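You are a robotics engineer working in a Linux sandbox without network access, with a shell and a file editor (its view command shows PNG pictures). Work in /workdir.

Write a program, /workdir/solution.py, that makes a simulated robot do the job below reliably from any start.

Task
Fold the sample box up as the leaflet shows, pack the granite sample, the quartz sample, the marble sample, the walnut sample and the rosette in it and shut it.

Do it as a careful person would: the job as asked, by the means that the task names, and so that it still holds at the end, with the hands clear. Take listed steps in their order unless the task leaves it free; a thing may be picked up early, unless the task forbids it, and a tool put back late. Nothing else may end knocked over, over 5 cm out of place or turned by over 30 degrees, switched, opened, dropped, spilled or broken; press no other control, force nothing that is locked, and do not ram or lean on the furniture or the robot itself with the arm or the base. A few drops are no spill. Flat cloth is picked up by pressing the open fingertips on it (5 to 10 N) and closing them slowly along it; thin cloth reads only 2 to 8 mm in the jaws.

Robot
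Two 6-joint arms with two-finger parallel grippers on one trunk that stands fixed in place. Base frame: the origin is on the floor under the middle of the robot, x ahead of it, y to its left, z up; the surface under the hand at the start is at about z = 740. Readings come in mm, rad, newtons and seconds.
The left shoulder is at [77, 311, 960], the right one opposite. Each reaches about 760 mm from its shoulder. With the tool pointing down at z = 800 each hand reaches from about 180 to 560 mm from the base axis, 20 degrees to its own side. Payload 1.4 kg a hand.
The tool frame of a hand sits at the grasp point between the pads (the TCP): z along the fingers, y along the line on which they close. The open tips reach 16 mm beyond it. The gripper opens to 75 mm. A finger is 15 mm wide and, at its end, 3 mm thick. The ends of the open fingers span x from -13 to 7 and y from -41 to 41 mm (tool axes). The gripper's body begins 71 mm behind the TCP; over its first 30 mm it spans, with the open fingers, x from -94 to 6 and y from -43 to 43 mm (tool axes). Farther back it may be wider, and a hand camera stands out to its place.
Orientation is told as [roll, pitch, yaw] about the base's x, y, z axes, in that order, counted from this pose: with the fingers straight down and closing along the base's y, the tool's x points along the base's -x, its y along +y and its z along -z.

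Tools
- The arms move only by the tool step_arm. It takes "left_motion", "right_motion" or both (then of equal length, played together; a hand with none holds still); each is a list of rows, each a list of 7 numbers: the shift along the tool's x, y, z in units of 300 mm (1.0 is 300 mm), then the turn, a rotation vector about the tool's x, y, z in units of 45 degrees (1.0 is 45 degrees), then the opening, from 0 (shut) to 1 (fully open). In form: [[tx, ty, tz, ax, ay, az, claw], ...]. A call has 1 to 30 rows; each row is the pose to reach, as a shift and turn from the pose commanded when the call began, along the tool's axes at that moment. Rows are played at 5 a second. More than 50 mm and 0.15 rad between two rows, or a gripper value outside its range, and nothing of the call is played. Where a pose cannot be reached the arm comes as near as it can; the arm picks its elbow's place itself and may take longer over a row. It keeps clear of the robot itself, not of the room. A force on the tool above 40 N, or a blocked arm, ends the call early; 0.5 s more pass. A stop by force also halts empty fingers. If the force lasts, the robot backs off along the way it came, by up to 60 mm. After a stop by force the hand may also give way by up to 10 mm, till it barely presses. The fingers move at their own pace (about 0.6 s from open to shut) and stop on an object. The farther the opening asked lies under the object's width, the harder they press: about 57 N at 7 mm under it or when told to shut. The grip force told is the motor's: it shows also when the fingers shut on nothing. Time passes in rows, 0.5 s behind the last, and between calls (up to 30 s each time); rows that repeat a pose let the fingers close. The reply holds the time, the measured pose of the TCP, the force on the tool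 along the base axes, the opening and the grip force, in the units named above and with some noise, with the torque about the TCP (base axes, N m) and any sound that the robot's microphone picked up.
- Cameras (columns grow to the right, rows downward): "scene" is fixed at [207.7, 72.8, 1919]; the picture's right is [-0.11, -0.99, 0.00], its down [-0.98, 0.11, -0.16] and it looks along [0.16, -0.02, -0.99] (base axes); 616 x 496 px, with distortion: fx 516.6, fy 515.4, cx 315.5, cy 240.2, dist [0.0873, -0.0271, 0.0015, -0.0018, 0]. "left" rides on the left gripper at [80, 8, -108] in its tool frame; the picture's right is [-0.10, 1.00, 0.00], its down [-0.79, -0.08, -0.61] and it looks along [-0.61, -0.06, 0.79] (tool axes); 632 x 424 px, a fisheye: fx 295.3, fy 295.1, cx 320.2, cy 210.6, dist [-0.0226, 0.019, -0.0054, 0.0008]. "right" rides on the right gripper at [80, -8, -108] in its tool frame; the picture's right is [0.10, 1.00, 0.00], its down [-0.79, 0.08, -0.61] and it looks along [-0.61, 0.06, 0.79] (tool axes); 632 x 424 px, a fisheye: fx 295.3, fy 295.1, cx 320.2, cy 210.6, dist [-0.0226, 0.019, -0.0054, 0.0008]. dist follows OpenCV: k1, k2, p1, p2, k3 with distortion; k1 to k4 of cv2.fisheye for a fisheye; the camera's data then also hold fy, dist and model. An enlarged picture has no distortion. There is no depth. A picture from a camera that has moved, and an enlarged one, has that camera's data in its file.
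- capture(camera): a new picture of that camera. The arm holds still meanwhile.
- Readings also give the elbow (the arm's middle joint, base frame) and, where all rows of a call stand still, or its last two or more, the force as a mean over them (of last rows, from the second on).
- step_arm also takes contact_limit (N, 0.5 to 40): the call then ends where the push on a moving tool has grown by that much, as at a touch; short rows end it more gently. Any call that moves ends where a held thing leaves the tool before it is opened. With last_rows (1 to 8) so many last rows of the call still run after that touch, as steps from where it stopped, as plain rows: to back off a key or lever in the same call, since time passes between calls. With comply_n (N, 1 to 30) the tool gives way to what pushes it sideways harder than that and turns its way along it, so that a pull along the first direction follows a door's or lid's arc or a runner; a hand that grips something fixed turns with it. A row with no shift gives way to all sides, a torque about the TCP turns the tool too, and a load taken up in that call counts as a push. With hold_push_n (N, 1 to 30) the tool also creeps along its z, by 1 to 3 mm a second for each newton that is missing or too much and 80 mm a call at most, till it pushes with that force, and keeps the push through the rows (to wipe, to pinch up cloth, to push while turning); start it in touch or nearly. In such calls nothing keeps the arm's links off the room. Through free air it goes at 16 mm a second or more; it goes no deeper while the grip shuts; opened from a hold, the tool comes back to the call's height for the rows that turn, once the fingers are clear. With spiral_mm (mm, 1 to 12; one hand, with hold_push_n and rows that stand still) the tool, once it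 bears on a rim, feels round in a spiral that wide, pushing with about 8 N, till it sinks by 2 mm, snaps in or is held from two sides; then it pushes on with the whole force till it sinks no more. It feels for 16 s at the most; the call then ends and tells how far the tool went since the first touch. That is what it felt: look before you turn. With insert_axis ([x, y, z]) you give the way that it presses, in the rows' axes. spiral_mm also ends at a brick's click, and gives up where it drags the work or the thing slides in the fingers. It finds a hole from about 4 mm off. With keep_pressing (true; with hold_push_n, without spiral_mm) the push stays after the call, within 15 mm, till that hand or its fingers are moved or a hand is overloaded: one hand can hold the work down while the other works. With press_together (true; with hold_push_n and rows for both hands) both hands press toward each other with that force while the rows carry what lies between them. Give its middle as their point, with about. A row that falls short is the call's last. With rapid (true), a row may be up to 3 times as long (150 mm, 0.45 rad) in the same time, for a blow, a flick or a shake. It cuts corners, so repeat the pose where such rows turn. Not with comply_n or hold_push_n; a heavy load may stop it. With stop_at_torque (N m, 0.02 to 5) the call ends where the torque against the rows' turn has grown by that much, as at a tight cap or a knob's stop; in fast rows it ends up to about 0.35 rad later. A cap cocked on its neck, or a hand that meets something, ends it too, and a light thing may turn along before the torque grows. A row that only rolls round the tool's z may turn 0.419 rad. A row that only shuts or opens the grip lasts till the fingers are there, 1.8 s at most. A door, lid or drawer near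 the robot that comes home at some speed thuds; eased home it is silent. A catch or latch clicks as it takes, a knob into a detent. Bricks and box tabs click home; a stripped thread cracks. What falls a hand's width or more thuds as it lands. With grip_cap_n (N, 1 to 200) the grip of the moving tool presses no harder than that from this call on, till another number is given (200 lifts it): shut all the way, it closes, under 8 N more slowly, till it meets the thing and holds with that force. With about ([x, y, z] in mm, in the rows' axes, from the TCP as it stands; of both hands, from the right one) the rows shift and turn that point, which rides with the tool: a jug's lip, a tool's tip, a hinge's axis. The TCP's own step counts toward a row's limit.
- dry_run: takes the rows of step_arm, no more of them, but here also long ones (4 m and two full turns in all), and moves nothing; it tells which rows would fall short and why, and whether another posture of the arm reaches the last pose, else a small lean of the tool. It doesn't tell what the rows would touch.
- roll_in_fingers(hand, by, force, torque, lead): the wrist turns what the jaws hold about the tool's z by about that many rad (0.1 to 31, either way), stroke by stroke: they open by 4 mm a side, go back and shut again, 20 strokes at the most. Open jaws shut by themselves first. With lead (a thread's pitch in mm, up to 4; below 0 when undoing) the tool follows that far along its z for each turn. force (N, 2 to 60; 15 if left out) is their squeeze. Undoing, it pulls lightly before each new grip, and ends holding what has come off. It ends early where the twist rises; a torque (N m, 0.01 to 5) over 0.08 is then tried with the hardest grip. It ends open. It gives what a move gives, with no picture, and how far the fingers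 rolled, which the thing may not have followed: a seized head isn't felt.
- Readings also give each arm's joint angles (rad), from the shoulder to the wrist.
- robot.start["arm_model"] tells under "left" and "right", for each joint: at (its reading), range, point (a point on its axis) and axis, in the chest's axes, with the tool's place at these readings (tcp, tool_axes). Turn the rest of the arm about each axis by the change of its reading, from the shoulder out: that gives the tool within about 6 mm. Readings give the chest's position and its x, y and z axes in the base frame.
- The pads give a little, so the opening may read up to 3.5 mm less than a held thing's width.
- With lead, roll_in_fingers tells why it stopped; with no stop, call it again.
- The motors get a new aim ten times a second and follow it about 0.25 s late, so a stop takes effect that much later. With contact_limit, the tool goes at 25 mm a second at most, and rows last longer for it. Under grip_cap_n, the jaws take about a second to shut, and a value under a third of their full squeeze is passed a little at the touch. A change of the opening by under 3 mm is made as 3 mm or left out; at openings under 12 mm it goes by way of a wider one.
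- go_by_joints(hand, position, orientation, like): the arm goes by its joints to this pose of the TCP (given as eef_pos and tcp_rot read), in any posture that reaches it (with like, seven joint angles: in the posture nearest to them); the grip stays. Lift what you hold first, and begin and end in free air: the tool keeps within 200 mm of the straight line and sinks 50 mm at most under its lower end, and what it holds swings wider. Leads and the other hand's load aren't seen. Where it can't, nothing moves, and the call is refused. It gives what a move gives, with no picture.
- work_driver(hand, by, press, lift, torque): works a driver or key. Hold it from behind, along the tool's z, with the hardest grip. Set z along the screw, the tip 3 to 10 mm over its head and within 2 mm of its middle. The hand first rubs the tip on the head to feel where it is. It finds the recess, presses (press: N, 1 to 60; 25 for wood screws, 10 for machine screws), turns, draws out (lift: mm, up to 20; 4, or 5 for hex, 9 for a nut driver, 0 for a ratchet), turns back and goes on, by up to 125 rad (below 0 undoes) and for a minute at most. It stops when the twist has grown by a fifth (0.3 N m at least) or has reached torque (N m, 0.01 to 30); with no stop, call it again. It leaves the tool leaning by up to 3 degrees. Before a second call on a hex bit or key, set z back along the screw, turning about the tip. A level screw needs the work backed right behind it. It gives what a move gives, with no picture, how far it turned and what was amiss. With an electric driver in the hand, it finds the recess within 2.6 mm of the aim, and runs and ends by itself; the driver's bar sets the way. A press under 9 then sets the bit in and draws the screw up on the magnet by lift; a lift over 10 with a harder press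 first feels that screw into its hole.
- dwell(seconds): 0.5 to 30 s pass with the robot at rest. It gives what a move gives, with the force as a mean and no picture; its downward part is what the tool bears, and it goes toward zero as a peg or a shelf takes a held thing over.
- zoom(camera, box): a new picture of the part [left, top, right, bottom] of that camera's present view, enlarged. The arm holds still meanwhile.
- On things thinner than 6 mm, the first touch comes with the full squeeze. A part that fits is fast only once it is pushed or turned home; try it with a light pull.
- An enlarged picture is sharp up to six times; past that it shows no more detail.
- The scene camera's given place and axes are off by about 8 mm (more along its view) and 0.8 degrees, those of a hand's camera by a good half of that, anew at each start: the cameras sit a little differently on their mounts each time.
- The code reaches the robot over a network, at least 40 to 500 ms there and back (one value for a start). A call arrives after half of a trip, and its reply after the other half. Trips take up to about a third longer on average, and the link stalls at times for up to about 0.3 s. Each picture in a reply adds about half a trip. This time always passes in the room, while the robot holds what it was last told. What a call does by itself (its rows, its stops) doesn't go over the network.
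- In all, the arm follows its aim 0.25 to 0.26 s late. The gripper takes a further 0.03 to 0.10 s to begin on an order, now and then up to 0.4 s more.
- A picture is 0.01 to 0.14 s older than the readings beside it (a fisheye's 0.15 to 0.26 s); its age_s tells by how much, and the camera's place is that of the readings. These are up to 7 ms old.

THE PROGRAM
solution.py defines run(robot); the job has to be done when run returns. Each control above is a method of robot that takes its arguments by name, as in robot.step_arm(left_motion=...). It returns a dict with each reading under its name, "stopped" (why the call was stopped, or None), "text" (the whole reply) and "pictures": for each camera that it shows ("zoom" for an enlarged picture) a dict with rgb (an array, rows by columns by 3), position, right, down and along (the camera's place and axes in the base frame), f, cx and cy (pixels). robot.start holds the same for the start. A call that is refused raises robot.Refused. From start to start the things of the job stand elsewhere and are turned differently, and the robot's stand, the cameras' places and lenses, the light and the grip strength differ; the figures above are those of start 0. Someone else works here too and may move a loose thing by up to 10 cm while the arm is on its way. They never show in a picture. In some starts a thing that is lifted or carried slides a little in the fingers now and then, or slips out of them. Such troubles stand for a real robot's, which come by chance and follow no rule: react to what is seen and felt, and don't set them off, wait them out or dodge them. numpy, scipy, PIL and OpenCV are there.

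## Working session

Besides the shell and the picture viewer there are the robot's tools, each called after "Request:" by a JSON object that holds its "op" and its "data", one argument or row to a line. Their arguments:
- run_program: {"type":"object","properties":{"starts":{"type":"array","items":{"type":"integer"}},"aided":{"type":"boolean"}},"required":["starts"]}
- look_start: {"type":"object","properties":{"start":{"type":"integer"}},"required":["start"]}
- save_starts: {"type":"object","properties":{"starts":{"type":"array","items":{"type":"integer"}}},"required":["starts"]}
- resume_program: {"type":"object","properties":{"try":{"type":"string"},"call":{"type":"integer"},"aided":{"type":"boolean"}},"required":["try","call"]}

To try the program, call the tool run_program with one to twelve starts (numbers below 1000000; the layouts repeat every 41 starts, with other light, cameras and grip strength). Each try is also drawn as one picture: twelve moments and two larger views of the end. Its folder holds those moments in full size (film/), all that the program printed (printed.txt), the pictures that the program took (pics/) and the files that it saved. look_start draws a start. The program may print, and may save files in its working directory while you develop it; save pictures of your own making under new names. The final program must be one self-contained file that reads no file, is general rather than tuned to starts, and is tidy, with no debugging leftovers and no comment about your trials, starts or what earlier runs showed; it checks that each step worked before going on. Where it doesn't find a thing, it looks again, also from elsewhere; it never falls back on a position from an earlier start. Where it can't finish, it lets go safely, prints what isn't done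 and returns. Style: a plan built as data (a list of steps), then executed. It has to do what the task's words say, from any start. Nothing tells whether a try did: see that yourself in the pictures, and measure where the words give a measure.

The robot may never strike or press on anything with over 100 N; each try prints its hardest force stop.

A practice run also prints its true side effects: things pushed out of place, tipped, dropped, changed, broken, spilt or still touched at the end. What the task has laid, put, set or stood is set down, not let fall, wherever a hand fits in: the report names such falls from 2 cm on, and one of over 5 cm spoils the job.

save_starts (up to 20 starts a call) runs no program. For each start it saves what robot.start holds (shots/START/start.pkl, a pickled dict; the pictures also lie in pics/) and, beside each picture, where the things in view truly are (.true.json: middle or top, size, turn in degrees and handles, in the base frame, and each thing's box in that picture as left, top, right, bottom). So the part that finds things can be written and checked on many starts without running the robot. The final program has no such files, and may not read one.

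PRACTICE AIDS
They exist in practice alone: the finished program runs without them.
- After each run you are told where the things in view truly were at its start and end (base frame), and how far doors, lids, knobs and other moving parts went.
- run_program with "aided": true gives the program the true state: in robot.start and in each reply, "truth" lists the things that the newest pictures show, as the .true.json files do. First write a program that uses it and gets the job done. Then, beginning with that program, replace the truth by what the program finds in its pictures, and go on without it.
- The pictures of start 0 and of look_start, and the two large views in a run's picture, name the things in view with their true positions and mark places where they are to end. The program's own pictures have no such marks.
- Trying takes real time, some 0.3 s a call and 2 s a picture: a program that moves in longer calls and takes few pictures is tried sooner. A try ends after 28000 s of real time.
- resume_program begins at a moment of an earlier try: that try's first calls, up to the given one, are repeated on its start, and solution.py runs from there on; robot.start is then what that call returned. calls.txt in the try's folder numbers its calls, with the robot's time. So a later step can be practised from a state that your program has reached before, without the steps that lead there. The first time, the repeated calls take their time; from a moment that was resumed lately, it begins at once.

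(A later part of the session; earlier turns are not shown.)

```bash
cd /workdir; ls; wc -l src/*.py; cat exp/e56.py; cat mk.sh
```

```text
blank.py
cal.py
exp
fit.py
kin.py
mk.sh
montage.py
old
pics
pr.sh
runs
shots
show.py
solution.py
src
start0
state
tmp
vis.py
   198 src/a_base.py
   168 src/b_arm.py
   103 src/c_box.py
   119 src/d_view.py
   114 src/dev.py
   606 src/e_strokes.py
   265 src/f_room.py
   458 src/g_eyes.py
   222 src/h_watch.py
   315 src/i_job.py
    73 src/j_plan.py
  2641 total
def run(robot):
    dev_run(dev_start(robot), 0, 6)
#!/bin/bash
cd /workdir; cat src/[a-z]_*.py src/dev.py "$1" > solution.py; python3 -c "import solution"
```

```bash
cd /workdir; cat src/h_watch.py; cat src/i_job.py
```

```text
# ------------------------------------------------- moving about and looking

def tilted(x, y, z, pitch, roll, spin):
    return Pose((x, y, z), rx(roll) @ ry(-pitch) @ rz(spin) @ TOOL_DOWN)


PARK = {"left": tilted(235, 480, 960, 0, 0, -50), "right": tilted(235, -480, 960, 0, 0, 50)}
OVERVIEWS = [[("right", tilted(250, -240, 1040, 10, 0, 0)), ("right", tilted(250, -160, 1080, 10, 15, -45)),
              ("left", tilted(250, 240, 1080, 20, 0, -45)), ("left", tilted(250, 0, 1080, 30, 0, 45))],
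             [("left", tilted(250, 80, 1080, 10, -15, -45)), ("left", tilted(300, 200, 1040, 5, 0, 0)),
              ("right", tilted(250, -80, 1080, 10, 15, 90)), ("right", tilted(350, -80, 1080, 10, 15, 90))]]
POSE_DOUBT = vec(4, 4, 1.2, 1.5, 0.35, 0.35)
WANTED = np.r_[1.2, 1.2, 0.4, 3, 1, 1, np.full(len(JOINTED), 3.0)]    # the doubt that a good look leaves
SLIM = 15.0                                                            # an opening at which the fingers hide little


def differ(a, b):
    """How far the corners of the box lie apart at two poses."""
    return norm(a.p - b.p) + 2 * abs(wrap(a.yaw() - b.yaw()))


class Watch:
    """Takes the hands through free air and keeps the scene up to date."""

    def __init__(self, robot):
        self.body = Body(robot)
        self.arms = self.body.arms
        self.scene = Scene(self.arms)
        self.shape = BoxShape(self.scene)
        self.lenses = {h: View(robot.start["pictures"][h]) for h in HANDS}
        self.doubt = np.full(len(JOINTED), 0.3)
        self.dice = np.random.default_rng(0)

    def way_room(self, hand, stops, gap, laden):
        """The room along a way by the joints, beyond what its two ends have."""
        scene, other = self.scene, self.arms[OTHER[hand]]
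        stops = np.clip(stops, LOWEST + 1, HIGHEST - 1)
        q = np.concatenate([np.linspace(a, b, 10) for a, b in zip(stops, stops[1:])]) + self.arms[hand].offset
        tools, body = tool_at(hand, q), balls(hand, q)
        rooms = [apart(body, balls(other.name, other.q + other.offset)), (scene.off_furniture(body) - BALL_RADII).min(-1),
                 tools.p[:, 2] - TABLE_Z - 40]
        if scene.box:
            card = tools.inv().spread(scene.box @ card_points(scene.angles))
            rooms.append(off_hand(card, 50 if laden else gap).min(-1))
            if laden:
                rooms.append(outside(card, vec(-42, -30, -10), vec(42, 30, 22)).min(-1))
        rooms = np.array(rooms)
        return (rooms - np.minimum(rooms[:, [0, -1]].min(1) - 3, 20)[:, None]).min()

    def travel(self, hand, goal, gap=None, laden=False):
        """Takes a hand through free air; tells whether it got there."""
        arm = self.arms[hand]
        gap = arm.gap if gap is None else gap
        start, end = arm.q_goal, arm.solve(goal)
        ways = [[end]]
        for height in (870, 930, 1000, 1080):
            first, last = (arm.solve(p.shifted(UP * max(0, height - p.p[2]))) for p in (arm.goal, goal))
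            ways += [[first, last, end], [first, arm.solve(PARK[hand].shifted(UP * max(0, height - 960))), last, end]]
        ways = ways[:1] + ways[1::2] + ways[2::2]
        rooms = [self.way_room(hand, [start] + way, gap, laden) for way in ways]
        stop = self.body.move({hand: self.body.swing(hand, ways[np.argmax(np.minimum(rooms, 0))], gap) + [To(rows=2)]}, rapid=not laden)
        if not stop and (arm.in_doubt or norm(arm.pose.p - arm.goal.p) > 12):
            self.body.wait(0.6)
            arm.recover_aim()
            stop = self.body.move({hand: [To(goal, gap, rows=2)]})
        return not stop and norm(arm.pose.p - arm.goal.p) < 12

    def park(self, *hands):
        for hand in hands or HANDS:
            for _ in range(3):
                if norm(self.arms[hand].goal.p - PARK[hand].p) > 20:
                    self.travel(hand, PARK[hand])

    def look(self, hand):
        return Sight(self.body.robot.capture(camera=hand)["pictures"][hand], self.arms[hand], self.arms[OTHER[hand]])

    def look_from(self, hand, pose, gap=SLIM):
        self.travel(hand, pose, gap)
        self.body.wait(0.5)
        return self.look(hand)

    def tour(self, views, gap=SLIM):
        sights = []
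        for hand, pose in views:
            self.park(OTHER[hand])
            sights.append(self.look_from(hand, pose, gap))
        return sights

    def viewpoints(self, hand, target, near, far):
        """Poses, drawn by lot, at which a hand has room and its camera has a point in view."""
        arm, other, u = self.arms[hand], self.arms[OTHER[hand]], self.dice.uniform(-1, 1, (6, 6000))
        R = rx(42 * u[0]) @ ry(42 * u[1]) @ rz(180 * u[2]) @ TOOL_DOWN
        rays = unit(np.c_[0.12 * u[3] - 0.32, 0.4 * u[4], np.ones(len(R))]) * np.interp(u[5], (-1, 1), (near, far))[:, None]
        tools = Pose(target, R) @ Pose(-rays - arm.mount.p)
        q = joints_for(hand, tools)
        fit = np.flatnonzero((self.scene.arm_room(hand, q) > 10) & (tools.p[:, 2] > TABLE_Z + 90))[:400]
        tools, body, card = tools[fit], balls(hand, q[fit]), self.scene.box @ card_points(self.scene.angles)[::4]
        room = np.min([apart(body, balls(other.name, other.q + other.offset)), off_hand(tools.inv().spread(card), SLIM).min(-1),
                       (norm(body[:, :, None] - card).min(-1) - BALL_RADII).min(-1)], 0)
        return tools[np.flatnonzero(room > 25)[:250]]

    def view_from(self, hand, tools, gap):
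        """The box's edge points as the camera would have them at these poses: their weights and the ways out."""
        arm, lens = self.arms[hand], self.lenses[hand]
        cameras = tools @ arm.mount
        points, _, out, kind = self.shape.outline(np.tile(box_state(self.scene), (len(tools.p), 1)), cameras.p, 2)
        seen = sample(past_gripper(lens, arm.mount, gap), lens.project(points, cameras[:, None])) * ~through(cameras.p[:, None], points, *CHEST)
        return seen * WEIGHT[kind] ** 2 / (2 + (norm(points - cameras.p[:, None]) / 280) ** 2), out

    # The first look round

    def survey(self):
        """Finds the blank, the leaflet, the table and the samples, and calibrates the arms on the blank."""
        scene = self.scene
        for views in OVERVIEWS * 2:
            sights = self.tour(views, OPEN)
            scene.box, shots = find_blank(sights)
            if not shots:
                continue
            scene.leaflet = find_leaflet(sights, [s.clear_of(self.shape.hides) for s in sights])
            close = [sight for hand in HANDS for sight in self.tour(self.calibration_views(hand))]
            fits = [(sight.arm.name, sight.q, *fit_blank(sight, scene.box)) for sight in close]
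            good = [fit[:4] for fit in fits if fit[4] > 60]
            scene.box, misses = calibrate(self.arms, shots + good, scene.box)
            if len(good) > 0.7 * len(close) and np.percentile(misses, 80) < 8:
                break
        else:
            raise Trouble("the flat box is not to be made out")
        for sight in sights + close:
            sight.place()
        scene.box = on_table(*scene.box.p[:2], scene.box.yaw())
        scene.leaflet = find_leaflet(sights, [s.clear_of(self.shape.hides) for s in sights])
        scene.corners = map_table(sights + close, [s.clear_of(self.shape.hides, scene.behind_leaflet) for s in sights + close])
        scene.edge = scene.corners[0][0]
        self.hunt(sights + close)

    def calibration_views(self, hand):
        """Views of the blank from postures that differ as much as they can."""
        self.park(OTHER[hand])
        tools = self.viewpoints(hand, self.scene.box @ vec(0, 40, 0), 230, 420)
        weight = self.view_from(hand, tools, SLIM)[0].sum(1)
        tools = tools[weight > 0.7 * np.percentile(weight, 90)]
        q, picks = joints_for(hand, tools), [0]
        spaced = q / (q.std(0) + 8)
        for _ in range(8):
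            picks.append(norm(spaced[:, None] - spaced[picks]).min(1).argmax())
        return [(hand, tools[i]) for i in sorted(set(picks[1:]), key=lambda i: q[i, 5])]

    # Following the box

    def vantage(self, hand, doubt, used):
        """The pose from which a hand's camera would tell most of what is in doubt, and how much doubt it would leave."""
        arm, state = self.arms[hand], box_state(self.scene)
        moved = self.shape.outline(state + np.r_[[0 * state], 0.01 * np.eye(len(state))], self.scene.box @ vec(9, 9, 900), 2)[0]
        shifts = np.clip((moved[1:] - moved[0]) / 0.01, -6, 6)
        share = (norm(shifts) * (doubt / WANTED)[:, None])[6:].sum(0) + 1e-6
        tools = self.viewpoints(hand, (np.average(moved[0], 0, share) + moved[0].mean(0)) / 2, 250, 430)
        if not len(tools.p):
            return np.inf, hand, next(pose for h, pose in OVERVIEWS[len(used) % 2] if h == hand)
        weight, out = self.view_from(hand, tools, SLIM)
        J = np.einsum("knj,hnj->hnk", shifts, out)
        left = np.diagonal(np.linalg.inv(np.swapaxes(J * weight[..., None], 1, 2) @ J + np.diag(doubt ** -2.0)), 0, 1, 2)
        cost = (left / WANTED ** 2).sum(1) - weight.sum(1) / 20 + np.abs(joints_for(hand, tools) - arm.q_goal).sum(1) / 500
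        cost += sum(3 * np.exp(-(norm((tools @ arm.mount.p) - sight.pose.p) / 110) ** 2) for sight in used)
        return cost.min(), hand, tools[cost.argmin()]

    def adopt(self, state, left):
        self.scene.box, self.doubt = on_table(*state[:3]), left[6:]
        self.scene.angles.update({name: angle if angle > 1.5 or name == "lid" else 0.0 for name, angle in zip(JOINTED, state[6:])})

    def inspect(self, hand, expected=(), alone=True):
        """Finds the box again after it was worked on; `expected` has the angles that the work was to leave."""
        scene, sights = self.scene, []
        if alone:
            self.park(OTHER[hand])
        scene.angles.update(expected)
        prior = box_state(scene)
        creep = [25 if name in expected else 3 if abs(scene.angles[name]) > 3 else 0.8 for name in JOINTED]
        left = doubt = np.r_[POSE_DOUBT * (2, 2, 2, 1, 1, 1), np.minimum(np.hypot(self.doubt, creep), [25 if c > 3 else 5.9 for c in creep])]
        needed = [0, 1, 2] + [6 + JOINTED.index(name) for name in expected]
        for attempt in range(6):
            _, hand, pose = min((self.vantage(h, left, sights) for h in (HANDS if alone and attempt else [hand])), key=lambda v: v[0])
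            if alone:
                self.park(OTHER[hand])
            sights.append(self.look_from(hand, pose))
            state, left, share = follow_box(sights[-2:], self.shape, prior, doubt, True)
            if share < 0.55:
                left = doubt = np.maximum(doubt, np.r_[30, 30, 8, POSE_DOUBT[3:], np.full(len(JOINTED), 4.0 * attempt)])
                continue
            self.adopt(state, left)
            if (left[needed] < 1.7 * WANTED[needed]).all() or attempt > 1:
                return sights
        raise Trouble("the box is not to be made out")

    def glance(self, sight):
        """Sets the box's pose right by a look from near by; tells whether it was about where it was thought to be."""
        state, left, share = follow_box([sight], self.shape, box_state(self.scene), np.r_[POSE_DOUBT, np.clip(self.doubt, 0.5, 3)], False)
        if share > 0.5:
            self.scene.box = on_table(*state[:3])
        return share > 0.5

    # Following the samples

    def hunt(self, sights=()):
        """Looks the table over for the samples that are not packed."""
        scene, sights = self.scene, list(sights)
        names = [name for name in SAMPLES if name not in scene.packed]
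        for views in [[]] * bool(sights) + OVERVIEWS:
            sights += self.tour(views)
            masks = [sight.clear_of(self.shape.hides, scene.behind_leaflet) for sight in sights]
            scene.samples = find_samples(sights, masks, scene.corners, names, self.shape.hides)
            if len(scene.samples) == len(names):
                return

    def spot(self, sights, name, place, far=16, turn=15):
        """The pose of a sample that is thought to lie near a place, or None."""
        others = [(self.scene.box @ packed).p[:2] for packed in self.scene.packed.values()]
        shape = BlockShape(name, self.shape.hides, Pose(UP * (place.p[2] - TABLE_Z)))
        state, score, share = fit_block(sights, shape, state_of(place), far, turn, others)
        return on_table(*state[:3]).shifted(shape.frame.p) if share > 0.4 and score > 3 else None


# ----------------------------------------------------------------- the job

RAISED = 13.0    # a panel that stands off the table by this angle can be forked


class Job(Watch):
    coming = ()

    def hover(self, hand, stroke, alone=True):
        """Takes a hand to where a stroke begins and looks; tells whether the box is about where it was thought to be."""
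        box, first = self.scene.box, stroke.keys()[0]
        there = self.travel(hand, box @ first.pose, first.gap)
        if there and self.glance(self.look(hand)):
            return True
        self.inspect(hand, alone=alone)
        return differ(box, self.scene.box) < 20 and self.travel(hand, self.scene.box @ first.pose, first.gap)

    def play(self, hand, way, box=None, cap=200):
        return self.body.move({hand: way}, box or self.scene.box, grip_cap_n=cap)

    def tip(self, hand, box, finger=0):
        """Where a fingertip, or the middle between the two, is in the frame of the box."""
        arm = self.arms[hand]
        return box.inv() @ (arm.pose @ (TIP + vec(0, finger * arm.width / 2, 0)))

    # Making room

    def carry(self, hand, pick, boxes):
        self.park(OTHER[hand])
        if not self.hover(hand, self.scene.handles()[pick]):
            return False
        handle, end = self.scene.handles()[pick], boxes[-1]
        way = [to.placed(self.scene.box) for to in handle.land()] + [handle.at(out=2).placed(box) for box in boxes[1:]]
        stop = self.play(hand, way + [handle.at(rows=3).placed(end)], Pose())
        held = self.arms[hand].pose @ handle.at().pose.inv()
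        self.scene.box = on_table(*held.p[:2], held.yaw())
        self.play(hand, handle.leave())
        self.inspect(hand)
        return not stop and differ(end, self.scene.box) < 30

    def clear_away(self):
        """Draws one of the samples that lie nearest to the box away from it."""
        scene = self.scene
        nearest = sorted(scene.samples, key=lambda name: norm(scene.box @ card_points(scene.angles) - scene.samples[name].p).min())
        return any(self.slide(name, scene.samples[name].p[1] + 120) for name in nearest)

    def arrange(self, step):
        """Finds a hand with room for the step, carrying the box where it must."""
        scene = self.scene
        for attempt in range(6):
            act = step.act(scene.angles)
            cast = scene.cast(act, scene.box)
            if cast.score > (9 if attempt == 0 else -5) and cast.room > 7:
                break
            legs = scene.carrying(act, self.wishes(step))
            if legs:
                all(self.carry(*leg) for leg in legs)
            elif cast.room > TIGHT or not self.clear_away():
                break
        else:
            cast = scene.cast(step.act(scene.angles), scene.box)
        if cast.room <= 0:
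            raise Trouble("no hand has room for it")
        return cast

    def wishes(self, step):
        angles, acts = self.scene.angles, []
        for before, after in zip([step] + self.coming, self.coming[:3]):
            angles = {**angles, **before.leaves}
            acts.append(after.act(angles))
        return acts

    def begin(self, step):
        """Has the helping hand hold the box and the main hand hover; gives the main hand and the strokes."""
        for _ in range(4):
            cast = self.arrange(step)
            hand, helper = cast.hand, OTHER[cast.hand]
            strokes = [kinds[i] for kinds, i in zip(step.kinds(self.scene.angles), cast.picks)]
            if len(strokes) == 1:
                self.park(helper)
                if self.hover(hand, strokes[0]):
                    return hand, strokes
                continue
            self.park(hand)
            if self.hover(helper, strokes[1]):
                box = self.scene.box
                self.play(helper, strokes[1].land())
                if self.hover(hand, strokes[0], False):
                    return hand, strokes
                self.play(helper, strokes[1].leave(), box)
        raise Trouble("the box does not stay in its place")

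    def finish(self, step, hand, stroke, holder=None):
        self.play(hand, stroke.leave())
        if holder:
            self.play(OTHER[hand], holder.leave())
        self.inspect(hand, step.leaves)

    # Folding

    def flip(self, step):
        """Pinches a flat panel by its edge and rolls it off the table."""
        hand, (flip,) = self.begin(step)
        roll = 0
        stop = self.play(hand, flip.land()) or self.play(hand, [To(gap=0)], cap=flip.SQUEEZE)
        if not stop and flip.gripped(self.arms[hand].width):
            for k in (1, 2):
                stop = stop or self.play(hand, flip.roll(roll, k * flip.ROLL / 2), cap=flip.SQUEEZE + k % 2)
                roll = roll if stop else k * flip.ROLL / 2
        self.play(hand, flip.leave(roll))
        self.inspect(hand, step.leaves)

    def crease(self, step):
        """Forks a panel, bends it over, holds it there till the crease has set and lets it spring back."""
        hand, strokes = self.begin(step)
        if not self.play(hand, strokes[0].fork() + strokes[0].bend()):
            self.body.wait(4)
        self.finish(step, hand, *strokes)

    def back_up(self, hand, roll, gap, load):
        """Plays a waypoint of the beak and moves its aim till the backing fingertip holds the wall upright."""
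        for _ in range(4):
            if self.play(hand, [roll.beak(gap, load)]):
                return False
            miss = -84 - self.tip(hand, self.scene.box, roll.side)[1]
            if abs(miss) < 2.5:
                return True
            roll.lead += 0.8 * miss
        return False

    def stand_wall(self, hand, roll):
        """Stands the front wall up and takes it and the inner wall between the fingers."""
        return (not self.play(hand, roll.land() + roll.stand()) and self.back_up(hand, roll, 70, 0)
                and not any(self.play(hand, [roll.beak(24, load)]) for load in (0, 0.3, 0.55)) and self.back_up(hand, roll, 24, 0.8)
                and abs(self.tip(hand, self.scene.box, roll.side)[2] - 38) < 11)

    def reach(self, hand, stroke):
        first = stroke.keys()[0]
        self.travel(hand, self.scene.box @ first.pose, first.gap)

    def roll(self, step):
        """One hand holds the front wall upright while the other tucks the ears behind it; then the inner wall goes over them."""
        hand, (roll, holder, *pinches, second, prop) = self.begin(step)
        first, helper = next(pinch for pinch in pinches if pinch.name != second.name), OTHER[hand]
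        if not self.stand_wall(hand, roll):
            self.play(hand, [roll.beak(OPEN, 0)] + (roll.land() + roll.stand())[::-1])
            self.play(helper, holder.leave())
            self.inspect(hand, {name: self.scene.angles[name] for name in ("front wall", "wall top", "inner wall")})
            return
        self.play(helper, holder.leave())
        self.scene.angles.update(roll.moves)
        self.reach(helper, first)
        self.play(helper, first.land())
        self.play(helper, first.leave())
        self.reach(helper, second)
        self.play(helper, second.land(10))
        roll.lead = 0
        self.play(hand, roll.roll())
        self.play(helper, second.leave())
        self.reach(helper, prop)
        self.play(helper, prop.fork() + prop.bend())
        self.latch(hand, roll)
        self.play(helper, prop.leave())
        self.finish(step, hand, roll)

    def latch(self, hand, roll):
        """Pushes the inner wall down and presses on its top till both tabs have clicked."""
        height, self.body.heard = 60, ""
        for press in (16, 24, 24, 30, 30, 30, 30, 30):
            self.play(hand, [roll.push(height - 5, press), To(rows=2)])
            self.body.wait(1)
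            height = self.tip(hand, self.scene.box, -roll.side)[2]
            if height < 35:
                break
        self.play(hand, [roll.palm(0, 22, rows=6)])
        for _ in range(16):
            self.play(hand, [To(rows=1)])
            self.play(hand, [roll.palm(0, 30)], cap=7)
            self.body.wait(3.5)
            if self.body.heard.count("click") > 1:
                break

    # Packing

    def reach_for(self, hand, name, stroke):
        """Takes a hand to where a stroke on a sample begins and looks; tells whether the sample is still about there."""
        place, first = self.scene.samples[name], stroke.keys()[0]
        self.park(OTHER[hand])
        there = self.travel(hand, place @ first.pose, first.gap)
        seen = self.spot([self.look(hand)], name, place)
        if seen:
            self.scene.samples[name] = seen
        else:
            self.search(name)
        return bool(there and seen)

    def search(self, name):
        """Looks for a sample on the table and then in the box."""
        scene = self.scene
        self.hunt()
        if name not in scene.samples:
            place = self.spot(self.inspect("left"), name, scene.box.shifted(CARD * UP), 72, 90)
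            if place:
                scene.samples[name] = place

    def slide(self, name, least_y=-999):
        way = self.scene.sliding(name, least_y)
        if way is None:
            return False
        hand, slide = way
        if self.reach_for(hand, name, slide):
            place = self.scene.samples[name]
            self.play(hand, slide.draw(), place)
            self.play(hand, slide.leave(), place)
            place = place @ Pose(slide.way * slide.length)
            self.scene.samples[name] = self.spot([self.look(hand)], name, place, 32, 45)
            if self.scene.samples[name] is None:
                self.hunt()
        return True

    def pack(self, step):
        name, scene, arm = step.sample, self.scene, self.arms["left"]
        if name not in scene.samples:
            return self.search(name)
        self.arrange(step)
        grips = scene.grips(name) if name in scene.samples else None
        if grips is None:
            return self.free_up(name)
        take, put = grips
        if not self.reach_for("left", name, take):
            return
        place = scene.samples.pop(name)

        def holds():
            return abs(arm.width - take.width + 1) < 5

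        self.play("left", [take.at(22, OPEN), take.at(0, OPEN, speed=80), take.at(0, take.width + 6, rows=2)], place)
        self.play("left", [To(gap=0), take.at(0), take.at(68, speed=100)], place, take.FORCE)
        if not holds():
            self.play("left", [take.at(1, arm.gap if arm.width > 30 else OPEN, speed=80), take.at(1, OPEN, rows=3), take.at(68, OPEN)], place, take.FORCE)
            return
        for _ in range(3):
            if holds():
                self.travel("left", scene.box @ put.keys()[0].pose, laden=True)
                sight = self.look("left")
                if self.glance(sight):
                    break
                self.inspect("right", alone=False)
        if not holds():
            return
        self.grip_as_seen(sight, name, put)
        self.play("left", [put.at(65), put.at(8, speed=100), put.at(-2, speed=40), To(rows=2)], cap=take.FORCE)
        held = holds()
        self.play("left", [put.at(0, put.width + 7, rows=3), put.at(25, put.width + 7, speed=80), put.at(75, put.width)])
        sight = self.look("left")
        self.glance(sight)
        seen = self.spot([sight], name, scene.box @ put.place)
        if seen and norm((scene.box @ put.place).p - seen.p) > 9:
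            scene.samples[name] = seen
        elif seen or held:
            scene.packed[name] = scene.box.inv() @ seen if seen else put.place

    def grip_as_seen(self, sight, name, put):
        """Makes up for how a sample has slid or tipped in the fingers."""
        meant = sight.arm.pose @ put.grip.inv() @ put.place
        shape = BlockShape(name, None, meant @ Pose(-TABLE_Z * UP))
        along, tip = (0, 4) if PLACES[name][2] == "y" else (1, 5)
        states, doubt = around(np.zeros(6), (along, 15, 3), (3, 9, 3), (tip, 24, 6)), np.full(6, 0.8)
        doubt[[along, 3, tip]] = 4, 2, 4
        state = states[(scores([sight], shape, states, 2) - unlikely(states, doubt).sum(1)).argmax()]
        state = polish([sight], shape, state, state, doubt)[0]
        merit, shown = borne_out([sight], shape, state)
        if merit.sum() > 0.4 * (3 + shown.sum()):
            put.grip = put.place @ (shape.frame @ state_poses(state)).inv() @ sight.arm.pose

    def free_up(self, name):
        """Draws a sample that can't be gripped to a handier place; one that lies in the box may stay as it is."""
        scene = self.scene
        if name not in scene.samples:
            return
        inside = scene.box.inv() @ scene.samples[name]
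        if (np.abs(inside.p[:2]) < (96, 80)).all():
            scene.packed[name] = inside
            del scene.samples[name]
        elif not self.slide(name):
            self.clear_away()

    # Shutting

    def shut(self, step):
        """One hand swings the lid over; the other holds the box and then pushes the flap in behind the front wall."""
        hand, (swing, guide) = self.begin(step)
        helper, box = OTHER[hand], self.scene.box
        stop = self.play(hand, swing.fork() + swing.bend())
        self.play(helper, guide.make_way())
        for deeper in () if stop else (0, 3, 6):
            self.play(hand, swing.lower())
            for _ in range(4):
                self.body.move({helper: [guide.push_in(deeper), To(rows=2)], hand: [swing.hold()]}, box)
                miss = vec(guide.along, guide.IN + deeper, guide.HIGH) - self.tip(helper, box)
                if abs(miss[1]) < 2:
                    break
                guide.lead += 0.9 * miss * (0, 1, 1)
            self.play(hand, swing.tuck())
            tucked, guide.lead = swing.opening(self.tip(hand, box)) < 12, np.zeros(3)
            self.play(helper, guide.make_way()[1:])
            if tucked:
                self.play(helper, guide.leave()[1:])
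                self.play(hand, swing.press())
                break
        else:
            self.play(helper, guide.leave()[1:])
        self.finish(step, hand, swing)
```

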